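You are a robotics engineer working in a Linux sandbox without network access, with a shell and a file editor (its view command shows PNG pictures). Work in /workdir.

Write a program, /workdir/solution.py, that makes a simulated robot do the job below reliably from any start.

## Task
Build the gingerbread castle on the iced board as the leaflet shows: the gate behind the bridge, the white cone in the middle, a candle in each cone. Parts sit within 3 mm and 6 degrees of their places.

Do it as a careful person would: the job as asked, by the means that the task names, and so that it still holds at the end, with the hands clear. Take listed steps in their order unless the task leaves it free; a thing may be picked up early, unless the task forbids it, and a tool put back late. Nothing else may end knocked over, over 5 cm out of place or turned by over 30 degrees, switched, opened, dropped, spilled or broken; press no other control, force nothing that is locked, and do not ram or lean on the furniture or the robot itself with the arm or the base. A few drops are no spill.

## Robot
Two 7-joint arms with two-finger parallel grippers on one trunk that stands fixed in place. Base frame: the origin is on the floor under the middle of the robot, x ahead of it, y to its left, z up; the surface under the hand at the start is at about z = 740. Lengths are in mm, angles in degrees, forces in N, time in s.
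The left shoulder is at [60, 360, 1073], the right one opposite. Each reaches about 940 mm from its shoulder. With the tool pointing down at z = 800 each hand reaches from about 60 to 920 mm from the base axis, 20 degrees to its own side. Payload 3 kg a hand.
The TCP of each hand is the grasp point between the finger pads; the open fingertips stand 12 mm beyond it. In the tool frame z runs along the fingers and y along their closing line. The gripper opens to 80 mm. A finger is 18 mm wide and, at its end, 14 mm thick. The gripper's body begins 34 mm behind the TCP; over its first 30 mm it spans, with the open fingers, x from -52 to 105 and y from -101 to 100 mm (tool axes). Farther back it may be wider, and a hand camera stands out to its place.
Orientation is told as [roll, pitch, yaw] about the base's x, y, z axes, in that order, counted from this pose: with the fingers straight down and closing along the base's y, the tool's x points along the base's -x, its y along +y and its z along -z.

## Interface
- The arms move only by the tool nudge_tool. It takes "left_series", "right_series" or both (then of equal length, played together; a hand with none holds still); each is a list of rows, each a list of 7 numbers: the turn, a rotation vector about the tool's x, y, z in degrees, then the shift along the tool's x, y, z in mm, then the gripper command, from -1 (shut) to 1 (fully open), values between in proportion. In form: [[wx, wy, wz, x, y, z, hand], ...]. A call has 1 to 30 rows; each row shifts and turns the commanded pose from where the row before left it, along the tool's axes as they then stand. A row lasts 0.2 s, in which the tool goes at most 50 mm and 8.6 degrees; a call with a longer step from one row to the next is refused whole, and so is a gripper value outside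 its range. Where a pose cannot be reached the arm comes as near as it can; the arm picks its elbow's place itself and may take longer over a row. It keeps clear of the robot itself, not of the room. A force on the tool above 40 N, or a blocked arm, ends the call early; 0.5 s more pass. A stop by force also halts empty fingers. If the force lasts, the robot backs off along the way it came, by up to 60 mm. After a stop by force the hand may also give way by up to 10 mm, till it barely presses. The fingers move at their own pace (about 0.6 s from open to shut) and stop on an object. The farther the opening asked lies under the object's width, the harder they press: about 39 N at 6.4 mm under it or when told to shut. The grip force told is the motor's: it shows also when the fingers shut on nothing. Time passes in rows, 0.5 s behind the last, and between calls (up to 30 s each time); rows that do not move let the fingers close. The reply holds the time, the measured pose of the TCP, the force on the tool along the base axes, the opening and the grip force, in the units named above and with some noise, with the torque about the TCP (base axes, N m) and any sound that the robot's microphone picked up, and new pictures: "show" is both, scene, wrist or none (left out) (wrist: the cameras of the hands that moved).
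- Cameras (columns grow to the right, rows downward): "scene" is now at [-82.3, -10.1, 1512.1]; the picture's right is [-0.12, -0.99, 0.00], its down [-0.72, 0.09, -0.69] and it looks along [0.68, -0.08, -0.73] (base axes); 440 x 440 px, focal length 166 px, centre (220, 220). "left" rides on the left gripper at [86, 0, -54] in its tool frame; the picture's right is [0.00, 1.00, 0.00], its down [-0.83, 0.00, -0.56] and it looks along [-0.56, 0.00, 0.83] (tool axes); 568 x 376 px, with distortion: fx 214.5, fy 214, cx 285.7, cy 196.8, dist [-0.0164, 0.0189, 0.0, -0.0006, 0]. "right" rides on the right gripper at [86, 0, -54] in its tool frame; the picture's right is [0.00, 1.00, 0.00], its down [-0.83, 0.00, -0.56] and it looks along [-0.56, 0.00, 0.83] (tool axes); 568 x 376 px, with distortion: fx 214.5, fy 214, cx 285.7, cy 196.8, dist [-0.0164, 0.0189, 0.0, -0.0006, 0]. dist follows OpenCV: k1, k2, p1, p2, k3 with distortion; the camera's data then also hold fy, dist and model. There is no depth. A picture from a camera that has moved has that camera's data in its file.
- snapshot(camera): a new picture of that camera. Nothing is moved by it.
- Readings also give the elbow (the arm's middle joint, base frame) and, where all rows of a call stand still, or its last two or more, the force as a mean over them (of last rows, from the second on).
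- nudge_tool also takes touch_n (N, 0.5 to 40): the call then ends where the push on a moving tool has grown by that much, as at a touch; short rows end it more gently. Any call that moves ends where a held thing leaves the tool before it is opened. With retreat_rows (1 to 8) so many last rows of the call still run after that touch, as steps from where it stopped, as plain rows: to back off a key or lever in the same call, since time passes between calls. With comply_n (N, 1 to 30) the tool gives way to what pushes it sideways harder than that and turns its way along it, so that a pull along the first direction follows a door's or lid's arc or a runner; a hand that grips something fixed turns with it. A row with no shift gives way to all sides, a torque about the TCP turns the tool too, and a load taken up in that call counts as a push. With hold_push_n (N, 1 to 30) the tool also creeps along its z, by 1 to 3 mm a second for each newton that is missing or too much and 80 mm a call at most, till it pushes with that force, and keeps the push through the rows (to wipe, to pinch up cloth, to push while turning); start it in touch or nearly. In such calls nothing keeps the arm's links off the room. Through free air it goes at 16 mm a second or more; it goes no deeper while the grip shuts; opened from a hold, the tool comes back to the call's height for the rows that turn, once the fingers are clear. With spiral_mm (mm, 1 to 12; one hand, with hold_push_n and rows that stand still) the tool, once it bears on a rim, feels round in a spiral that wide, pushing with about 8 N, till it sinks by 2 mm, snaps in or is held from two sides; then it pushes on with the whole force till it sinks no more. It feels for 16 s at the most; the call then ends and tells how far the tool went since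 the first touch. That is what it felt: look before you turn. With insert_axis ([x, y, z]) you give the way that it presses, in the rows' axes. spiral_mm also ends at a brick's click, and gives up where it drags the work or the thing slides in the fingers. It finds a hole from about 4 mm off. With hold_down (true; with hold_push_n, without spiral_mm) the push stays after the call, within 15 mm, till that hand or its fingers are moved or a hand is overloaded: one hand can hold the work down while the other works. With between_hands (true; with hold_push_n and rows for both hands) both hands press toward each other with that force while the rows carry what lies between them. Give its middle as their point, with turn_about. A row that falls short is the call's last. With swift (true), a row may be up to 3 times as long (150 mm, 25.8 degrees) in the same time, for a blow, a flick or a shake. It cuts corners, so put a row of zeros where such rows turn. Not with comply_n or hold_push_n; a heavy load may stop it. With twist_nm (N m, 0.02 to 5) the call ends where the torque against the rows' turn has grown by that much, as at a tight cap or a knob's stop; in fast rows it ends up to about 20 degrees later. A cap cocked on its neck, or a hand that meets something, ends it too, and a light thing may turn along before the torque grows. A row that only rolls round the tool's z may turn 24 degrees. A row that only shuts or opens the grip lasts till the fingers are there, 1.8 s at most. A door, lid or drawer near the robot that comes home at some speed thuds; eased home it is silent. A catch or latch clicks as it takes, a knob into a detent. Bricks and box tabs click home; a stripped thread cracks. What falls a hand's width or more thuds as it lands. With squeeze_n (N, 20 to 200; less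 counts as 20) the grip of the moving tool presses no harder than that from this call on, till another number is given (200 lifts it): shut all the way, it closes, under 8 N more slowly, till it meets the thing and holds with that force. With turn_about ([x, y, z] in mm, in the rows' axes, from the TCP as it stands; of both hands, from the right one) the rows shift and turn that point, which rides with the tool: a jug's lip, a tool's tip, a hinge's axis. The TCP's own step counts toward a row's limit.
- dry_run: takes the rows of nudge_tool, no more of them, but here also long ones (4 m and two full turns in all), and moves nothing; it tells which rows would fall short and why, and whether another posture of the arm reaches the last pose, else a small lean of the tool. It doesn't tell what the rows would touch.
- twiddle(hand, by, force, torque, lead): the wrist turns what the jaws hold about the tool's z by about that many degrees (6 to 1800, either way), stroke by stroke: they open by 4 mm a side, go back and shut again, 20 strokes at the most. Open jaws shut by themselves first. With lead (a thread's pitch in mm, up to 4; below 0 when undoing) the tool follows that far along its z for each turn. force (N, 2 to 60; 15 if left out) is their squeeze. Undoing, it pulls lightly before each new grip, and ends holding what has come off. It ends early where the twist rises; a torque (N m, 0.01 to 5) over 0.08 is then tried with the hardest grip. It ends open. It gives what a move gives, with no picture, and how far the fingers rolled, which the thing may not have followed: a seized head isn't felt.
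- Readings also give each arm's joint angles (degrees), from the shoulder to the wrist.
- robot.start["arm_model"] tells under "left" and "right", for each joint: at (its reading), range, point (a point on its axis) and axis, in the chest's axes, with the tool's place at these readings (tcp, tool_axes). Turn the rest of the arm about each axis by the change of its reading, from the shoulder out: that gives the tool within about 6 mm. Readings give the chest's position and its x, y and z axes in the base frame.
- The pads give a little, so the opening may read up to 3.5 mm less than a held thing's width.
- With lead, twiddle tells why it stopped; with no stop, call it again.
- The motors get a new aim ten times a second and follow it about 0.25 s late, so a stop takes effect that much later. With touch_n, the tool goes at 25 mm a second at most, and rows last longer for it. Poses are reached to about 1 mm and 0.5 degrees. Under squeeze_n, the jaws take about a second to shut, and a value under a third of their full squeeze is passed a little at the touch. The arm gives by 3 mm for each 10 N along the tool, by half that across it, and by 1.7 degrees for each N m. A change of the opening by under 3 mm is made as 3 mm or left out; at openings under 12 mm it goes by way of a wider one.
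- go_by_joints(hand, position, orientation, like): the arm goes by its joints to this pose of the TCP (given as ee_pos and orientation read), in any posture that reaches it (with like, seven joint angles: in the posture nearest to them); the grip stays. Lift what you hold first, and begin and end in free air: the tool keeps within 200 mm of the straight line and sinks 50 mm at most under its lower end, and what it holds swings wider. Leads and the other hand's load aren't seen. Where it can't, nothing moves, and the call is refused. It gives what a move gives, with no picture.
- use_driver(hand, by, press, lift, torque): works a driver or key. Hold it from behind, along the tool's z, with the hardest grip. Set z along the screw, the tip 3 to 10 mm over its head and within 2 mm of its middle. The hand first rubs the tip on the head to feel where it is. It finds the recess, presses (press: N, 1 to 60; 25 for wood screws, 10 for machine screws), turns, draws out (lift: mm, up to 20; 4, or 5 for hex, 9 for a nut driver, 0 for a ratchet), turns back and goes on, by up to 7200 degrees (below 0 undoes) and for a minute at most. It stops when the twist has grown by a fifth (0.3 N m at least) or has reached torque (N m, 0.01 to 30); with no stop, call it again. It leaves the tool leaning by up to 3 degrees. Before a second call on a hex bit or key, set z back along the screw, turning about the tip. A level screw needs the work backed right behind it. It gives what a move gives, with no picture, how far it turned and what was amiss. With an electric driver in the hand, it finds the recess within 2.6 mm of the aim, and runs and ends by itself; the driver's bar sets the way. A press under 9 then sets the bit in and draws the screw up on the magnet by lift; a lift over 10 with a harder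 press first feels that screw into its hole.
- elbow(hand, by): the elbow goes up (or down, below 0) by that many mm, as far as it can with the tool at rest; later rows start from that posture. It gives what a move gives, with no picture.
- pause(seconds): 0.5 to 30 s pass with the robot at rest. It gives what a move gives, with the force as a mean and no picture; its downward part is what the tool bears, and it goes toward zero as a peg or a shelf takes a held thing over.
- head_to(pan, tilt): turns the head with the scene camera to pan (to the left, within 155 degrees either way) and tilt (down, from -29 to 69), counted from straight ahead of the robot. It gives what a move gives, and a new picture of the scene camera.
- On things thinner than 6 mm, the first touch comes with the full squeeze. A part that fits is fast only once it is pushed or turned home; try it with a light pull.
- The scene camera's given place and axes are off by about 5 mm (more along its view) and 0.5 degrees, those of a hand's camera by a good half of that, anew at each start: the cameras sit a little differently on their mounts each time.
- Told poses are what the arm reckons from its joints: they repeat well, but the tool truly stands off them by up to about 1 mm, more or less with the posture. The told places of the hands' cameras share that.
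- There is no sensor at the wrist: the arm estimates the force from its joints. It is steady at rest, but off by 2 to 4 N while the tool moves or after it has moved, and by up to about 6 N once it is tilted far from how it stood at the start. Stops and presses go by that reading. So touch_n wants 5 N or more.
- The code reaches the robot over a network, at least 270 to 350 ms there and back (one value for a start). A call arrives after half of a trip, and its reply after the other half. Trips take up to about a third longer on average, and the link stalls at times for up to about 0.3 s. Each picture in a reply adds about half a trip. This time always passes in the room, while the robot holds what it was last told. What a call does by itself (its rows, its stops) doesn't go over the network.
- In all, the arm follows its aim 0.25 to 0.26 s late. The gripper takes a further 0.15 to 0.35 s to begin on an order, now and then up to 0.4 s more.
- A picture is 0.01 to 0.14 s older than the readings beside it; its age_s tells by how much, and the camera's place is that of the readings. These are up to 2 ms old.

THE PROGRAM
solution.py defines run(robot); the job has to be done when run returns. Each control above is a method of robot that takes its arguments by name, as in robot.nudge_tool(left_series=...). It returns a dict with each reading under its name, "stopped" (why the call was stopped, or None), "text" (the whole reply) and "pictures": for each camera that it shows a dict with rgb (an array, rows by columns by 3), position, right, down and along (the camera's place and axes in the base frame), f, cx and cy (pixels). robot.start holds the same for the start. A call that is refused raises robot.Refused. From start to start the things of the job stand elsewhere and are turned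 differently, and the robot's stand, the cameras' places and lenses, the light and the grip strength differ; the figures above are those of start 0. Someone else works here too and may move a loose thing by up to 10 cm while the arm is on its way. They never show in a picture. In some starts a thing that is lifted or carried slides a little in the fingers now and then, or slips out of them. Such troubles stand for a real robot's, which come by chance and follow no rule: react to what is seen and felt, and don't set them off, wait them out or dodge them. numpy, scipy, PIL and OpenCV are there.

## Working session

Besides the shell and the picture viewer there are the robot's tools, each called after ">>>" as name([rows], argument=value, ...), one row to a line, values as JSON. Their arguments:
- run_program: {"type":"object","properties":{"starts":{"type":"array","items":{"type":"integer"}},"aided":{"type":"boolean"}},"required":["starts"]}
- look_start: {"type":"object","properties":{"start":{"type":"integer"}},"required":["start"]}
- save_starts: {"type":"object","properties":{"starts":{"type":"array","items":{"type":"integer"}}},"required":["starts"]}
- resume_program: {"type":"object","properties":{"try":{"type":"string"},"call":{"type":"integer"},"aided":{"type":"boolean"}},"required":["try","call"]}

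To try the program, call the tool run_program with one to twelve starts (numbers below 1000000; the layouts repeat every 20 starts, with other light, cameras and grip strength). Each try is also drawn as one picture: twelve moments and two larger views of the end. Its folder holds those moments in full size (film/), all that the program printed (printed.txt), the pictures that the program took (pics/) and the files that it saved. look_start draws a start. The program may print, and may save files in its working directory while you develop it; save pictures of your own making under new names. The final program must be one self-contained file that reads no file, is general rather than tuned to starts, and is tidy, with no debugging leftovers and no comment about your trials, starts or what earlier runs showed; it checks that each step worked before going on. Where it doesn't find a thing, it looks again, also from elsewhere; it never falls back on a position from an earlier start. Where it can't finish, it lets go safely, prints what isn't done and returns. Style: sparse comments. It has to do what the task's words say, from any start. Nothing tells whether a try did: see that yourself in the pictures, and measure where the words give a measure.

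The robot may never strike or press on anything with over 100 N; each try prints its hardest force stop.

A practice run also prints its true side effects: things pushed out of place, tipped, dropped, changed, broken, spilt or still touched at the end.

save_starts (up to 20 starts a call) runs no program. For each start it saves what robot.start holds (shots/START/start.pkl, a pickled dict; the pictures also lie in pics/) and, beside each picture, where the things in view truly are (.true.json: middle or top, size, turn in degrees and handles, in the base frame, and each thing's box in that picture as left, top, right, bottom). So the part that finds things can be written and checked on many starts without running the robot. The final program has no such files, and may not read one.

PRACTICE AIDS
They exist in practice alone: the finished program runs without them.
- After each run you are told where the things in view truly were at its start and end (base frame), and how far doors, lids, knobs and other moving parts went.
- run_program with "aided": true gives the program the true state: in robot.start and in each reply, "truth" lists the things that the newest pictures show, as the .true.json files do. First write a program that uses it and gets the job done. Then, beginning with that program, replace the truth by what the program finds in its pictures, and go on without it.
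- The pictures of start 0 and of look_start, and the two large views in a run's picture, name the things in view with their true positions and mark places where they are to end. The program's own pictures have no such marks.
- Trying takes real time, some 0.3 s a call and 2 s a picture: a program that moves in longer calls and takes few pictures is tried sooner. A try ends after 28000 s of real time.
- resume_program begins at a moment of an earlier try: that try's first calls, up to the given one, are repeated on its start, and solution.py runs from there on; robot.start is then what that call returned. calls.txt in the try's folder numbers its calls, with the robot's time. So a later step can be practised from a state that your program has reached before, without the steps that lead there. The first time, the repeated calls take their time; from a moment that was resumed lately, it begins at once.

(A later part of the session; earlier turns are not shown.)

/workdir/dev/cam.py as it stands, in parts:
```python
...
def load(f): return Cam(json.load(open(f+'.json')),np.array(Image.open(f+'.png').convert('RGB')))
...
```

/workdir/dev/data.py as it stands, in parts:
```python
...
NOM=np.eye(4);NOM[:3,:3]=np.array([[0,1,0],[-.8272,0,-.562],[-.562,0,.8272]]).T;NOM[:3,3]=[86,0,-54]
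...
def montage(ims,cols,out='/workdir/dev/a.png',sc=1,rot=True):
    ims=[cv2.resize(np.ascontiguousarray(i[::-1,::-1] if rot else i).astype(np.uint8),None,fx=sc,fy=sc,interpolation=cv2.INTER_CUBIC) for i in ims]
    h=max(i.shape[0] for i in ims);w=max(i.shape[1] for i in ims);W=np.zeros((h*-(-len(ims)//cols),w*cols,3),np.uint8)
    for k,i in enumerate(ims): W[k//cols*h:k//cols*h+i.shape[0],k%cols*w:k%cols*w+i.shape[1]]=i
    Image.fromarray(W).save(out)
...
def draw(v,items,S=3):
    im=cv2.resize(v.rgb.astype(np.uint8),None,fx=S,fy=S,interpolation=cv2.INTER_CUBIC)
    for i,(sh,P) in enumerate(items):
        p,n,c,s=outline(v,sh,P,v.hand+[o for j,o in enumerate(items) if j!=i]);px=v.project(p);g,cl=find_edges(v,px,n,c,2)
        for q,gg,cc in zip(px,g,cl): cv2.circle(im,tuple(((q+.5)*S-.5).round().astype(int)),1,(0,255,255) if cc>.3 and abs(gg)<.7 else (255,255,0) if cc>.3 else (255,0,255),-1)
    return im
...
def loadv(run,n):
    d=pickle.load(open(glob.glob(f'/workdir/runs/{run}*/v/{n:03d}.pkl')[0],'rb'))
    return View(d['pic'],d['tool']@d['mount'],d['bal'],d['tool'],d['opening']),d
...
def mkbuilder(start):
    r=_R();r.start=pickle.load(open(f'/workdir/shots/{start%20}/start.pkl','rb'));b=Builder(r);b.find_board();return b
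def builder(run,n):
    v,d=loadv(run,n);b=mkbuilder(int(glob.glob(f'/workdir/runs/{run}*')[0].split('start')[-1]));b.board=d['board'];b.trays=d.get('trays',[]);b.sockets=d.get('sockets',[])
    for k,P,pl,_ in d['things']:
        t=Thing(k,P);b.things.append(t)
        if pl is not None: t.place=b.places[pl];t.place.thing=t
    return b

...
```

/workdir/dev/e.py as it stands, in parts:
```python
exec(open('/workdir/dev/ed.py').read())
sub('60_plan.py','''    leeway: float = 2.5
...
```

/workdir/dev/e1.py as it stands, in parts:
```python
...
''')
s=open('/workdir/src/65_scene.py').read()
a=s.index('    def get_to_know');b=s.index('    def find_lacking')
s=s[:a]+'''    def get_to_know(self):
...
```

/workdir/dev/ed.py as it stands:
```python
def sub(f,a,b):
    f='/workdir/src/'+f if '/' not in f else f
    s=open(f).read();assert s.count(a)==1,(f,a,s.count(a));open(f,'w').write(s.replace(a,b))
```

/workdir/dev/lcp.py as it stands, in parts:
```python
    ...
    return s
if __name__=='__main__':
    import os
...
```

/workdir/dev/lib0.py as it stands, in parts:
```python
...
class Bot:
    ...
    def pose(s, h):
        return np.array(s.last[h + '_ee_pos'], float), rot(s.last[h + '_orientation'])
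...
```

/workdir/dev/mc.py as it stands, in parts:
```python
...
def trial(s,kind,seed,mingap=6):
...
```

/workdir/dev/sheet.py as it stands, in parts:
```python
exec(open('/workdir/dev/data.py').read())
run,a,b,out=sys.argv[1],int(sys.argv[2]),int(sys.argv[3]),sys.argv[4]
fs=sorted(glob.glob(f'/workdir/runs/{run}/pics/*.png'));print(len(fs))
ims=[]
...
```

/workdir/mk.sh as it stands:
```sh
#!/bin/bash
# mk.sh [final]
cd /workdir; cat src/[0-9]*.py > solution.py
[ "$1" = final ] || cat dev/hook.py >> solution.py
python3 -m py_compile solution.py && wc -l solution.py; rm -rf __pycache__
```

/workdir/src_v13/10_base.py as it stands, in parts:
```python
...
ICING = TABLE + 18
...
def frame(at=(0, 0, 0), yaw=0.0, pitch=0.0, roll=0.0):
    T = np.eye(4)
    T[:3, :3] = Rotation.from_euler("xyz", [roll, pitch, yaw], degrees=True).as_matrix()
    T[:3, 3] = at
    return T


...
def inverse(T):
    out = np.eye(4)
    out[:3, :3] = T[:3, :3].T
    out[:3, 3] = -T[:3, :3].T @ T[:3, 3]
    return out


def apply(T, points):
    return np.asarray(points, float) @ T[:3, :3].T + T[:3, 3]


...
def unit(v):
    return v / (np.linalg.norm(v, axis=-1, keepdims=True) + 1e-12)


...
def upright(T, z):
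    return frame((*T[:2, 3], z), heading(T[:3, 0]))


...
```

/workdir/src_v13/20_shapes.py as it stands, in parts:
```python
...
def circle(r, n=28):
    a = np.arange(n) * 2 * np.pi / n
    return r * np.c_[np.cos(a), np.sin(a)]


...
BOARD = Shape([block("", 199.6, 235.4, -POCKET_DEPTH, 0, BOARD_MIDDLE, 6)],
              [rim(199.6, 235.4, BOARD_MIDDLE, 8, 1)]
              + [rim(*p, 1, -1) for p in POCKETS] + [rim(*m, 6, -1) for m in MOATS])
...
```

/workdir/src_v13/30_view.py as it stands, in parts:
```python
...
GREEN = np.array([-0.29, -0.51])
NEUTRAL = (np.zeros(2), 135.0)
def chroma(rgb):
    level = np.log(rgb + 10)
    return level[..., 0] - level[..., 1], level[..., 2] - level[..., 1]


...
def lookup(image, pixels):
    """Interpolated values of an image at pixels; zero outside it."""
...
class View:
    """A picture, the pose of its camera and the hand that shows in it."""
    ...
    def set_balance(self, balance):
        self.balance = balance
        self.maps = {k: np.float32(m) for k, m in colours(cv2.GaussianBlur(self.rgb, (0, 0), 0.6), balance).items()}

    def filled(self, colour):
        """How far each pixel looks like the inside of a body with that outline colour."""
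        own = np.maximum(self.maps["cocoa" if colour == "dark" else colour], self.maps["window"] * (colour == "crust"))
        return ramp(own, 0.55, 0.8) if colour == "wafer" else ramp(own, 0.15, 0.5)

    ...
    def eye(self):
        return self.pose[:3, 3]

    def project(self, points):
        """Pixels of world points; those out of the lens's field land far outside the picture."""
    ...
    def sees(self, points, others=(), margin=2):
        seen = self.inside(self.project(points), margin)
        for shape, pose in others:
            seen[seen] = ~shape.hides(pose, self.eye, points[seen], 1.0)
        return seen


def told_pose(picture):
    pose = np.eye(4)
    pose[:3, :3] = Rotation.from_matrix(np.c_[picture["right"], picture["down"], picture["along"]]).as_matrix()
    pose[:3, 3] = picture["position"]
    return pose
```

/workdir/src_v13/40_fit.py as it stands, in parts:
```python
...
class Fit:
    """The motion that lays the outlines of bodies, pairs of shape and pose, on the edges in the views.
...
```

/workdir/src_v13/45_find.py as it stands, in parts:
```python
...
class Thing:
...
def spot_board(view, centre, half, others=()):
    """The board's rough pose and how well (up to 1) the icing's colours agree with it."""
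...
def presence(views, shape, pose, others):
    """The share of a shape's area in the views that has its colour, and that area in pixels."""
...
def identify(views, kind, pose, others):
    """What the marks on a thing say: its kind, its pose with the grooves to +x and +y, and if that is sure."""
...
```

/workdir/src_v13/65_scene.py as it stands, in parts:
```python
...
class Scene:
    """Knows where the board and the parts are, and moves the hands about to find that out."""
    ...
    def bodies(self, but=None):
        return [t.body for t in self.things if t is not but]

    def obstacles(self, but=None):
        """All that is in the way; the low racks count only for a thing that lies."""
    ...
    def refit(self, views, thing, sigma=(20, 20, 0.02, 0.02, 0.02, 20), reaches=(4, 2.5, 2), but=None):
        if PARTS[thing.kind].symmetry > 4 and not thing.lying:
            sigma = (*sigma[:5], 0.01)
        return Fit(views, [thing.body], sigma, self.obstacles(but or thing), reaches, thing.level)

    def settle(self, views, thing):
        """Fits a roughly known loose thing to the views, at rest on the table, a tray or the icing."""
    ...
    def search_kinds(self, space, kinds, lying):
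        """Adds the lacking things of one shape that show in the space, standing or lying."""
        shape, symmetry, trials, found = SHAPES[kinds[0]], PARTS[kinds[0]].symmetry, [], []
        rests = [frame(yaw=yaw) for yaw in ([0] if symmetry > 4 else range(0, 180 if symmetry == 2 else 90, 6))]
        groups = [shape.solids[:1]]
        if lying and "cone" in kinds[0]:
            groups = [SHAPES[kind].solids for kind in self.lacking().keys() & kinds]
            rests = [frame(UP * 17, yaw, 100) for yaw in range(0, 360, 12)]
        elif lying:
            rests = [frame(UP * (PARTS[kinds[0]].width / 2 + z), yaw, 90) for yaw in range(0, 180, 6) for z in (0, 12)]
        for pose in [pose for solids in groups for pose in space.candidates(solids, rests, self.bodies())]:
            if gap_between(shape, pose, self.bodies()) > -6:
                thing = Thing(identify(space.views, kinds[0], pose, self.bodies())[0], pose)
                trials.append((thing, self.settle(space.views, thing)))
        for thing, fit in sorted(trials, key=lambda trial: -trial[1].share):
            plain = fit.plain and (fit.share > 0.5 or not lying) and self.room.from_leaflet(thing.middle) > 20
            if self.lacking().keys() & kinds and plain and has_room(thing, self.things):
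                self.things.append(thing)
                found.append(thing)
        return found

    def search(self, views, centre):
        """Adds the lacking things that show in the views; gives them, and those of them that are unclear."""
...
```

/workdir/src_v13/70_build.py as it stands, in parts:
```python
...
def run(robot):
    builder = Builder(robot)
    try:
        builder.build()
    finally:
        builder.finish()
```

```bash
cd /workdir; cat > dev/rp.py <<'E'
exec(open('/workdir/dev/data.py').read())
import json
def pics(run): return sorted(glob.glob(f'/workdir/runs/{run}/pics/*.png'))
def pv(f,lens=np.eye(4),bal=NEUTRAL):
    p=json.load(open(f[:-3]+'json'));p['rgb']=np.array(Image.open(f).convert('RGB'));P=told_pose(p)
    return View(p,P@lens,bal,P@inverse(NOM),80)
def replay(run,cal,board):
    fs=pics(run);vs=[pv(fs[i]) for i in cal];ic=np.vstack([v.rgb[v.maps['icing']>.8] for v in vs]);bal=np.median(chroma(ic),axis=1)-GREEN,np.median(ic.mean(1))
    for v in vs:v.set_balance(bal)
    g,_=spot_board(vs[1],np.array(board),160)
    f=Fit(vs,[(BOARD,g)],(20,20,.3,.05,.05,5),[],(10,10,6,4,2.5,2,2),lens_sigma=(4,4,6,.7,.7,.7))
    b=mkbuilder(int(run.split('start')[-1]));b.board=upright(f.pose,ICING)
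    return b,lambda i:pv(fs[i],f.lens,bal),bal,f
if __name__=='__main__':
    b,V,bal,f=replay('039_start219',(9,10,11),(613,76,758));print(bal,f.share)
    for idx in ((12,13,14),(21,22,23)):
        b.things=[];vs=[V(i) for i in idx];c=b.centre+(0,315,0)
        old=b.settle
        def st(views,t):
            p0=t.pose[:3,3].copy();f=Scene.settle(b,views,t)
            if 'cone' in t.kind:print(t.kind,p0,t.pose[:3,3],'share %.2f sup %.0f ext %.0f'%(f.share,f.support,f.extent))
            return f
        b.settle=st
        found,uns=b.search(vs,c);print([(t.kind,t.pose[:2,3].round()) for t in found if 'cone' in t.kind])
    montage([x for v in vs for x in (v.rgb[40:340,90:480],)]+[np.dstack([v.maps['wafer'],v.filled('wafer'),v.maps['pink']])[40:340,90:480]*255 for v in vs],3,out='dev/a1.png',sc=1.25)
E
python3 dev/rp.py; grep -n "def cone\|def cone_shape" -A16 src/20_shapes.py
```

```text
(array([-0.01, -0.01]), np.float32(119.333336)) 0.7809666304377805
pink cone [572.56 481.98 744.  ] [573.58 484.14 744.  ] share 0.48 sup 161 ext 334
pink cone [500.56 479.98 744.  ] [500.68 481.48 744.  ] share 0.50 sup 172 ext 341
white cone [576.56 393.98 744.  ] [576.71 394.32 744.  ] share 0.40 sup 135 ext 336
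pink cone [580.56 303.98 744.  ] [580.   304.09 744.  ] share 0.43 sup 147 ext 335
white cone [504.56 389.98 744.  ] [503.79 391.48 744.  ] share 0.35 sup 119 ext 334
white cone [504.56 389.98 744.  ] [503.79 391.48 744.  ] share 0.35 sup 119 ext 334
[('pink cone', array([501., 481.])), ('pink cone', array([574., 484.])), ('pink cone', array([580., 304.])), ('white cone', array([577., 394.]))]
pink cone [572.56 481.98 744.  ] [573.29 483.55 744.  ] share 0.49 sup 164 ext 335
pink cone [500.56 479.98 744.  ] [500.58 481.07 744.  ] share 0.51 sup 175 ext 342
pink cone [580.56 303.98 744.  ] [579.5  303.86 744.  ] share 0.48 sup 161 ext 335
white cone [576.56 393.98 744.  ] [576.84 394.   744.  ] share 0.44 sup 150 ext 337
white cone [504.56 389.98 744.  ] [503.63 391.07 744.  ] share 0.35 sup 119 ext 333
white cone [504.56 389.98 744.  ] [503.63 391.07 744.  ] share 0.35 sup 119 ext 333
[('pink cone', array([501., 481.])), ('pink cone', array([573., 484.])), ('pink cone', array([580., 304.])), ('white cone', array([577., 394.]))]
145:def cone_shape(band):
146-    return Shape([turned("wafer", [(12.7, 15.3), (49.2, 6.9)]), turned(band, [(0, 16.1), (12.7, 16.1)])])
147-
148-
149-@functools.lru_cache(None)
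150-def hand_shape(opening, whole=True):
151-    """The hand in the tool frame: the whole of it, or the part that its camera sees."""
152-    solids = [block("", 38, 202, -100, -36, step=7)]
153-    if whole:
154-        solids += [block("", 64, 64, -200, -95, step=9), block("", 26, 42, -83, -43, (-40, 0, 0), 5),
155-                   Solid("", [(-85, oblong(4, 28) + (93, 0)), (-66, oblong(38, 28) + (93, 0)),
156-                              (-48, oblong(4, 28) + (92, 0))], step=5),
157-                   Solid("", [(-100, oblong(4, 14) + (30, 0)), (-89, oblong(30, 14) + (38, 0)),
158-                              (-70, oblong(4, 14) + (82, 0))], step=6)]
159-    for s in (1, -1):
160-        def section(w, inner, outer):
161-            return oblong(w, outer - inner) + (0, s * (opening + inner + outer) / 2)
```

View /workdir/dev/a1.png

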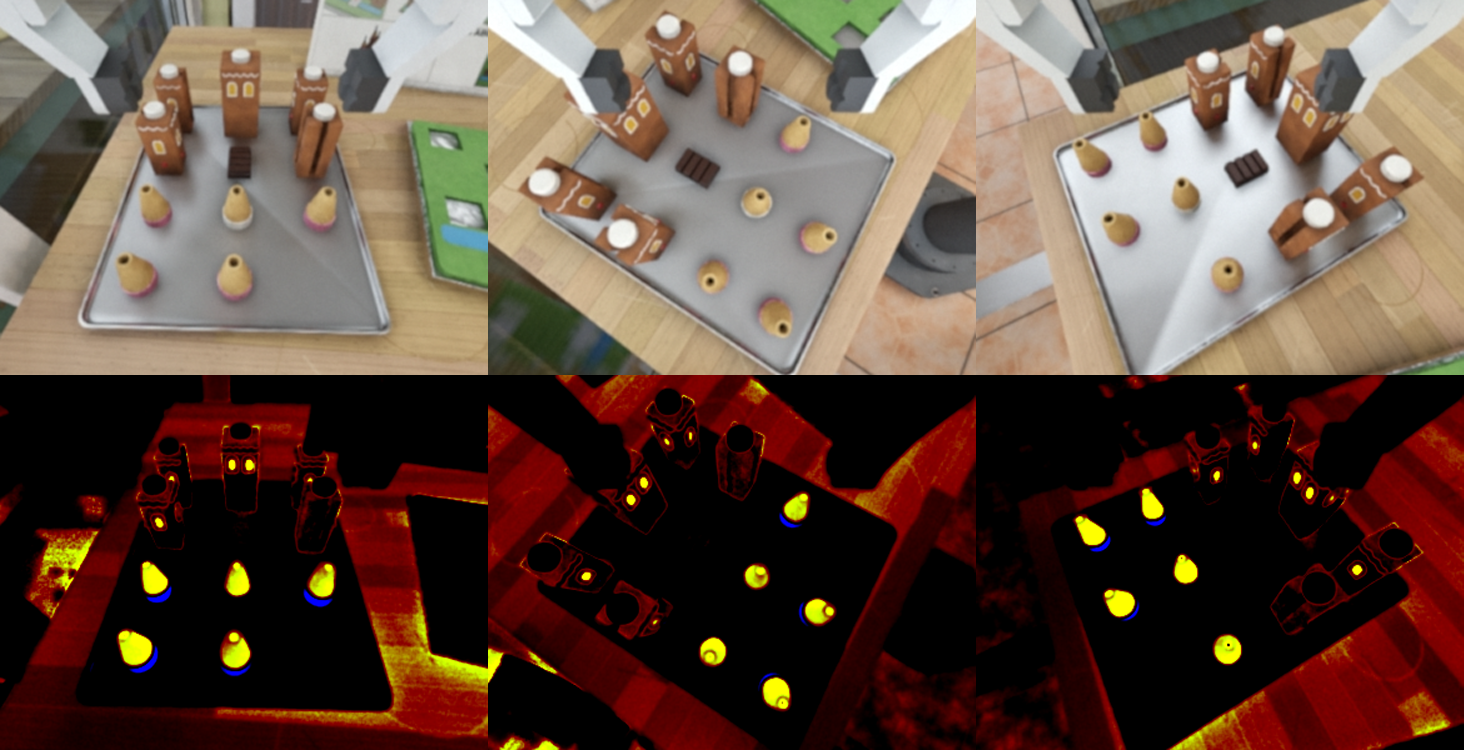

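```bash
cd /workdir; sed -i "1d" dev/rp2.py; sed -i "1s#.*#exec(open('/workdir/dev/rp.py').read().split('if __name__')[0])#" dev/rp2.py; sed -i '/T=\[t for j/d' dev/rp2.py
for k in 0 1; do PART="$k 2" OMP_NUM_THREADS=1 timeout 550 python3 dev/rp2.py 039 036 034 031 > /tmp/rp$k.txt 2>&1 & done; wait; sort /tmp/rp[01].txt | cut -c1-170
```

```text
172 n11 p0.97/13/q0.63 p0.97/14/q0.57 p0.99/11/q0.54 p1.00/14/q0.53 w0.00/6/q0.53 other min q 0.77
173 n11 p1.00/14/q0.57 p1.00/16/q0.53 p1.00/5/q0.55 p1.00/7/q0.59 w0.00/8/q0.50 other min q 0.78
174 n11 p0.72/7/q0.48 p0.83/11/q0.50 p0.91/15/q0.48 p0.97/16/q0.46 w0.00/7/q0.53 other min q 0.63
175 n11 p0.98/14/q0.59 p0.98/8/q0.61 p1.00/15/q0.57 p1.00/4/q0.58 w0.00/7/q0.56 other min q 0.76
176 n11 p0.93/18/q0.58 p0.94/10/q0.53 p0.95/16/q0.60 p0.99/13/q0.54 w0.00/15/q0.52 other min q 0.73
177 n11 p0.95/14/q0.53 p0.98/7/q0.50 p1.00/16/q0.40 p1.00/5/q0.51 w0.00/8/q0.54 other min q 0.74
178 n11 p0.97/12/q0.54 p0.99/12/q0.54 p0.99/7/q0.55 p1.00/16/q0.54 w0.00/7/q0.52 other min q 0.74
179 n11 p0.92/16/q0.62 p0.93/16/q0.55 p0.95/5/q0.53 p0.99/14/q0.55 w0.00/12/q0.50 other min q 0.71
180 n11 p0.96/16/q0.58 p0.97/11/q0.55 p0.99/16/q0.49 p1.00/3/q0.52 w0.00/8/q0.51 other min q 0.76
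181 n11 p0.98/13/q0.60 p0.99/13/q0.61 p1.00/10/q0.57 p1.00/16/q0.55 w0.00/6/q0.48 other min q 0.75
182 n11 p0.91/13/q0.56 p0.93/13/q0.62 p0.97/10/q0.52 p1.00/15/q0.53 w0.00/4/q0.56 other min q 0.74
183 n11 p0.93/10/q0.58 p0.97/15/q0.56 p0.99/11/q0.59 p0.99/16/q0.55 w0.00/5/q0.52 other min q 0.79
184 n11 p0.96/14/q0.65 p0.96/8/q0.52 p0.98/16/q0.56 p0.99/12/q0.52 w0.00/10/q0.52 other min q 0.76
185 n11 p0.96/13/q0.53 p0.99/10/q0.52 p1.00/11/q0.47 p1.00/17/q0.56 w0.00/7/q0.53 other min q 0.73
186 n11 p0.91/15/q0.55 p0.93/12/q0.55 p0.93/9/q0.54 p1.00/15/q0.49 w0.00/6/q0.46 other min q 0.71
187 n11 p0.97/12/q0.60 p0.97/15/q0.62 p1.00/11/q0.53 p1.00/14/q0.55 w0.00/2/q0.51 other min q 0.73
188 n11 p0.99/11/q0.56 p0.99/13/q0.58 p0.99/13/q0.61 p1.00/15/q0.54 w0.00/4/q0.54 other min q 0.77
189 n11 p0.94/12/q0.53 p0.99/13/q0.55 p1.00/10/q0.55 p1.00/16/q0.49 w0.00/5/q0.54 other min q 0.73
190 n11 p0.95/15/q0.62 p0.96/16/q0.56 p0.99/13/q0.51 p0.99/5/q0.52 w0.00/10/q0.48 other min q 0.77
191 n11 p0.98/7/q0.54 p0.99/8/q0.57 p1.00/15/q0.51 p1.00/16/q0.52 w0.00/8/q0.55 other min q 0.70
192 n11 p0.94/13/q0.60 p0.95/14/q0.54 p0.96/11/q0.54 p0.99/14/q0.53 w0.00/6/q0.54 other min q 0.71
193 n11 p0.98/14/q0.54 p1.00/16/q0.49 p1.00/4/q0.49 p1.00/7/q0.51 w0.00/8/q0.48 other min q 0.71
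194 n11 p0.97/7/q0.60 p0.98/11/q0.58 p0.99/16/q0.57 p1.00/14/q0.58 w0.00/6/q0.54 other min q 0.78
195 n11 p0.98/14/q0.57 p0.99/9/q0.59 p1.00/15/q0.46 p1.00/5/q0.52 w0.00/7/q0.48 other min q 0.75
196 n11 p0.94/10/q0.55 p0.97/17/q0.65 p0.97/18/q0.59 p1.00/12/q0.58 w0.00/14/q0.52 other min q 0.80
197 n11 p0.97/14/q0.56 p0.97/7/q0.53 p0.98/16/q0.52 p0.98/5/q0.50 w0.00/7/q0.52 other min q 0.74
198 n11 p0.98/12/q0.57 p0.99/7/q0.54 p1.00/12/q0.58 p1.00/16/q0.52 w0.00/7/q0.51 other min q 0.77
199 n11 p0.92/5/q0.52 p0.97/14/q0.63 p0.97/16/q0.57 p0.99/15/q0.57 w0.00/10/q0.53 other min q 0.75
200 n11 p0.87/15/q0.53 p0.89/11/q0.50 p0.98/16/q0.50 p1.00/1/q0.43 w0.00/8/q0.45 other min q 0.66
201 n11 p0.93/12/q0.55 p0.98/13/q0.55 p1.00/15/q0.50 p1.00/7/q0.57 w0.00/6/q0.55 other min q 0.74
202 n11 p0.95/10/q0.49 p0.95/13/q0.51 p0.96/12/q0.53 p1.00/16/q0.49 w0.00/6/q0.56 other min q 0.71
203 n11 p0.95/8/q0.61 p0.98/10/q0.55 p0.99/14/q0.56 p1.00/15/q0.54 w0.00/4/q0.53 other min q 0.74
204 n11 p0.99/15/q0.66 p0.99/16/q0.61 p1.00/12/q0.49 p1.00/8/q0.57 w0.00/11/q0.48 other min q 0.80
205 n11 p0.97/10/q0.52 p0.98/13/q0.55 p1.00/17/q0.55 p1.00/9/q0.50 w0.00/7/q0.52 other min q 0.74
206 n11 p0.86/8/q0.46 p0.88/14/q0.51 p0.90/12/q0.54 p0.99/15/q0.47 w0.00/5/q0.56 other min q 0.63
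207 n11 p0.94/14/q0.62 p0.98/16/q0.60 p0.99/11/q0.54 p1.00/14/q0.54 w0.00/4/q0.54 other min q 0.76
208 n11 p0.99/13/q0.57 p1.00/10/q0.54 p1.00/12/q0.60 p1.00/16/q0.52 w0.00/4/q0.50 other min q 0.78
209 n11 p0.97/11/q0.58 p0.99/13/q0.54 p0.99/13/q0.57 p1.00/16/q0.54 w0.00/5/q0.59 other min q 0.78
210 n11 p0.92/15/q0.58 p0.95/16/q0.51 p0.99/5/q0.45 p1.00/13/q0.46 w0.00/9/q0.46 other min q 0.68
211 n11 p0.92/10/q0.53 p0.96/13/q0.51 p1.00/16/q0.52 p1.00/8/q0.54 w0.00/9/q0.51 other min q 0.73
212 n11 p0.93/11/q0.51 p0.94/13/q0.55 p0.94/14/q0.57 p0.97/14/q0.53 w0.00/6/q0.49 other min q 0.68
213 n11 p0.96/7/q0.50 p0.97/14/q0.54 p0.98/16/q0.45 p1.00/6/q0.47 w0.00/8/q0.51 other min q 0.68
214 n11 p0.98/14/q0.52 p0.99/7/q0.54 p1.00/11/q0.53 p1.00/16/q0.48 w0.00/8/q0.49 other min q 0.74
215 n11 p0.95/5/q0.55 p0.98/10/q0.61 p0.98/14/q0.58 p1.00/15/q0.50 w0.00/7/q0.46 other min q 0.76
216 n11 p0.85/11/q0.53 p0.86/18/q0.59 p0.90/17/q0.57 p0.98/13/q0.56 w0.00/14/q0.46 other min q 0.72
217 n11 p0.93/7/q0.49 p0.94/14/q0.47 p0.99/16/q0.44 p1.00/5/q0.44 w0.00/8/q0.50 other min q 0.72
218 n11 p0.93/12/q0.51 p0.97/11/q0.48 p0.98/16/q0.51 p1.00/6/q0.52 w0.00/7/q0.53 other min q 0.74
219 n10 p0.80/14/q0.50 p0.80/16/q0.48 p0.98/14/q0.44 w0.00/10/q0.40 other min q 0.60
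```

```bash
cd /workdir; python3 - <<'E'
exec(open('/workdir/dev/rp.py').read().split('if __name__')[0])
b,V,bal,f=replay('039_start219',(9,10,11),(613,76,758))
vs=[V(i) for i in (12,13,14)]
for P in (frame((504.56,389.98,744)),frame((503.8,391.5,744))):
  for thr in (.3,.2,.1):
    band,pink=apply(P,np.c_[circle(16.2),np.full(28,6)]),[]
    for view in vs:
        seen=view.sees(band,view.hand)
        seen&=((view.eye-band)*unit(band-band.mean(0))).sum(1)>thr*np.linalg.norm(view.eye-band[0])
        pink+=list(lookup(view.maps['pink'],view.project(band[seen])))
    print(thr,len(pink),np.round(pink,2))
t=Thing('pink cone',frame((504.56,389.98,744)));print('as pink',b.settle(vs,t).share)
ims=[]
for n in (86,87,91,92,96,97):
    v,d=loadv('038_start114',n);B=builder('038_start114',n)
    t=[t for t in B.things if t.kind=='bridge']
    if not t: print(n,'no bridge');continue
    t=t[0]
    near=B.refit([v],t,(0.5,0.5,0.5,0.02,0.02,0.7),(3,2));wide=B.refit([v],t,(3,3,0.6,0.02,0.02,1.5),(8,4,2.5,2))
    print(n,t.pose[:3,3],'near %.2f'%near.share,near.pose[:3,3],'wide %.2f'%wide.share,wide.pose[:3,3],'pres',np.round([presence([v],t.shape,p,B.obstacles(t))[0] for p in (near.pose,wide.pose)],2))
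    c=v.project(t.middle).astype(int);im=draw(v,[(t.shape,near.pose)],3);x,y=c*3
    im=np.pad(im,((250,250),(250,250),(0,0)));ims.append(im[y+40:y+460,x+20:x+480])
montage(ims,3,out='dev/a1.png')
E
```

```text
0.3 4 [0. 0. 0. 0.]
0.2 19 [0.7  0.89 1.   1.   0.99 0.7  0.63 0.75 0.79 0.67 0.47 0.03 0.05 0.   0.   0.   0.   0.   0.  ]
0.1 29 [0.   0.36 0.7  0.89 1.   1.   0.99 0.7  0.34 0.03 0.26 0.63 0.75 0.79 0.67 0.47 0.22 0.03 0.   0.   0.   0.03 0.05 0.   0.   0.   0.   0.   0.  ]
0.3 4 [0.61 0.53 0.48 0.27]
0.2 19 [1.   0.98 1.   1.   1.   0.92 0.72 0.79 0.77 0.67 0.55 0.24 0.55 0.61 0.53 0.48 0.27 0.06 0.  ]
0.1 30 [0.12 0.62 1.   0.98 1.   1.   1.   0.92 0.7  0.2  0.54 0.72 0.79 0.77 0.67 0.55 0.35 0.02 0.16 0.   0.   0.07 0.24 0.55 0.61 0.53 0.48 0.27 0.06 0.  ]
as pink 0.4108360053310146
86 [730.65  26.78 744.  ] near 0.40 [730.7   26.85 743.82] wide 0.48 [730.49  22.25 743.5 ] pres [0.4  0.59]
87 [730.7   26.85 743.82] near 0.19 [730.75  26.9  743.59] wide 0.23 [730.91  28.23 743.52] pres [0.75 0.73]
91 [731.08  27.08 744.  ] near 0.38 [730.81  27.17 743.85] wide 0.56 [730.45  22.28 743.45] pres [0.39 0.59]
92 [730.45  22.28 743.45] near 0.15 [730.44  22.29 743.53] wide 0.21 [730.7   26.2  743.56] pres [0.92 0.85]
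96 [730.87  27.03 744.  ] near 0.39 [730.78  27.1  743.86] wide 0.57 [730.54  22.14 743.48] pres [0.38 0.59]
97 [730.54  22.14 743.48] near 0.12 [730.39  22.15 743.5 ] wide 0.23 [730.48  26.75 743.56] pres [0.97 0.89]
```

View /workdir/dev/a1.png

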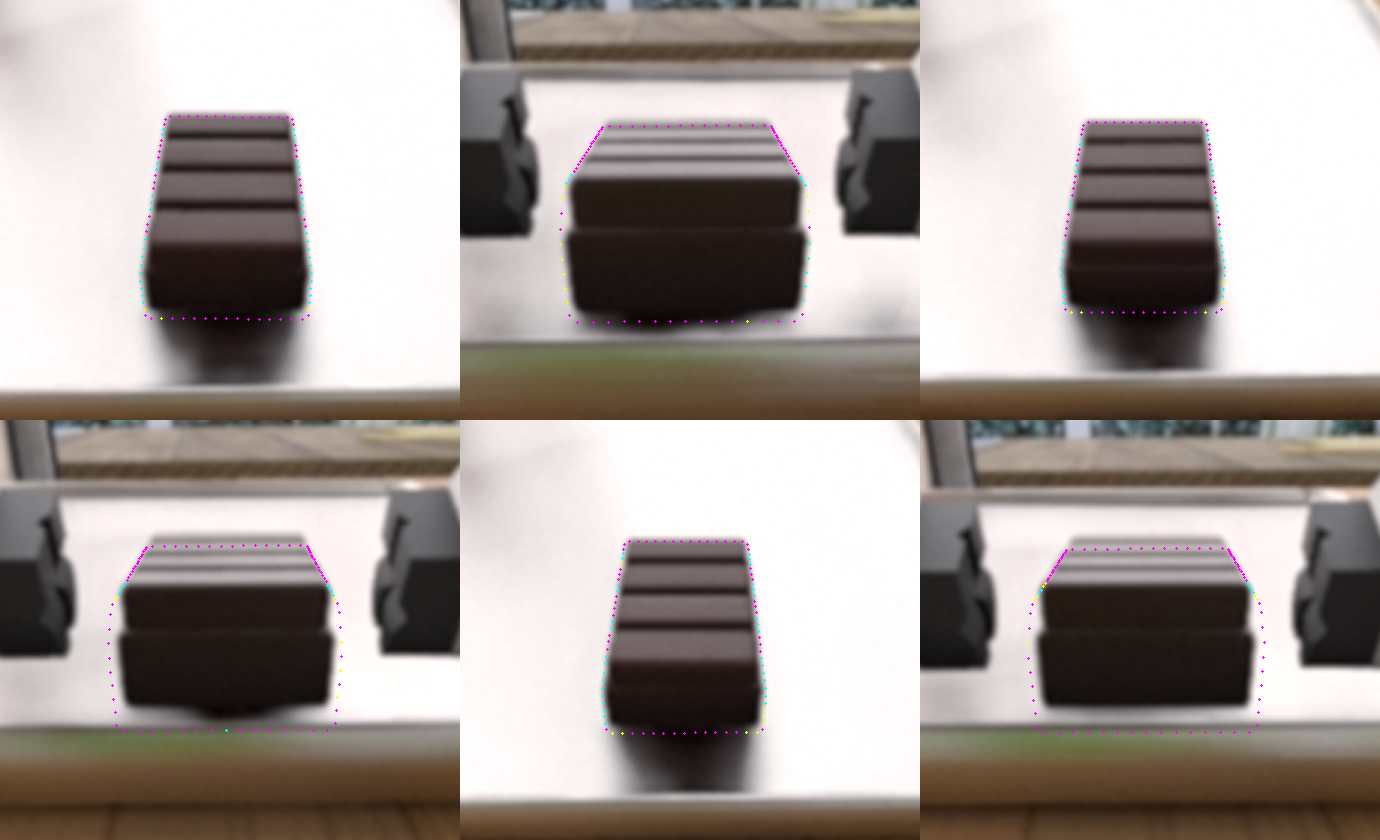

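```bash
cd /workdir; python3 - <<'E'
exec(open('/workdir/dev/ed.py').read())
sub('src/65_scene.py','''                thing = Thing(identify(space.views, kinds[0], pose, self.bodies())[0], pose)
                trials.append((thing, self.settle(space.views, thing)))
''','''                likely, _, sure = identify(space.views, kinds[0], pose, self.bodies())
                for thing in [Thing(kind, pose) for kind in ([likely] if sure else kinds)]:
                    guesses.append((thing, self.settle(space.views, thing)))
''')
sub('src/65_scene.py','shape, symmetry, trials, found =','shape, symmetry, guesses, found =')
sub('src/65_scene.py','sorted(trials, key=lambda trial: -trial[1].share)','sorted(guesses, key=lambda guess: -guess[1].share)')
E
cp /tmp/rp0.txt /tmp/old0.txt; cp /tmp/rp1.txt /tmp/old1.txt
for k in 0 1; do PART="$k 2" OMP_NUM_THREADS=1 timeout 550 python3 dev/rp2.py 039 036 034 031 > /tmp/rp$k.txt 2>&1 & done; wait; sort /tmp/rp[01].txt > /tmp/new.txt; sort /tmp/old[01].txt > /tmp/old.txt; awk '{print $2}' /tmp/new.txt | sort | uniq -c; echo "white cones per run:"; awk '{print gsub(/ w[-0-9]/,"")}' /tmp/new.txt | sort | uniq -c; diff /tmp/old.txt /tmp/new.txt | cut -c1-130; grep -n "trial" src/*.py; grep -n "#" src/*.py | cut -c1-200
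```

```text
     48 n11
white cones per run:
     48 1
48c48
< 219 n10 p0.80/14/q0.50 p0.80/16/q0.48 p0.98/14/q0.44 w0.00/10/q0.40 other min q 0.60
---
> 219 n11 p0.56/4/q0.41 p0.80/14/q0.50 p0.80/16/q0.48 p0.98/14/q0.44 w0.00/10/q0.40 other min q 0.60
src/10_base.py:29:# ---------------------------------------------------------------- frames
src/20_shapes.py:2:# ---------------------------------------------------------------- shapes
src/20_shapes.py:168:# The castle's frame lies on the icing over the middle pocket; the bridge is on its -y side.
src/30_view.py:3:# ---------------------------------------------------------------- pictures
src/40_fit.py:3:# ---------------------------------------------------------------- fitting shapes to pictures
src/45_find.py:3:# ---------------------------------------------------------------- finding things
src/50_arm.py:3:# ---------------------------------------------------------------- arms
src/60_plan.py:3:# ---------------------------------------------------------------- planning
src/60_plan.py:143:    if part.thin and tilt(pose) > LYING:  # only level fingers get round a thin thing on the ground
src/65_scene.py:3:# ---------------------------------------------------------------- keeping track of things
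src/65_scene.py:327:        sure &= kind not in ("wall", "gate")  # in the castle their faces show only at a graze
src/70_build.py:3:# ---------------------------------------------------------------- the job
src/70_build.py:185:            if thing.lying and thing.kind == "candle":  # only fingertips that touch the ground get round it
```

```bash
cd /workdir; ./mk.sh final; rm -rf src_v14; cp -r src src_v14; cp solution.py final_v14.py; python3 -c "
import ast;s=open('solution.py').read();ast.parse(s);print(max(map(len,s.split('\n'))))"; diff final_v13.py solution.py
```

```text
1879 solution.py
120
1310c1310
<         shape, symmetry, trials, found = SHAPES[kinds[0]], PARTS[kinds[0]].symmetry, [], []
---
>         shape, symmetry, guesses, found = SHAPES[kinds[0]], PARTS[kinds[0]].symmetry, [], []
1320,1322c1320,1323
<                 thing = Thing(identify(space.views, kinds[0], pose, self.bodies())[0], pose)
<                 trials.append((thing, self.settle(space.views, thing)))
<         for thing, fit in sorted(trials, key=lambda trial: -trial[1].share):
---
>                 likely, _, sure = identify(space.views, kinds[0], pose, self.bodies())
>                 for thing in [Thing(kind, pose) for kind in ([likely] if sure else kinds)]:
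>                     guesses.append((thing, self.settle(space.views, thing)))
>         for thing, fit in sorted(guesses, key=lambda guess: -guess[1].share):
```

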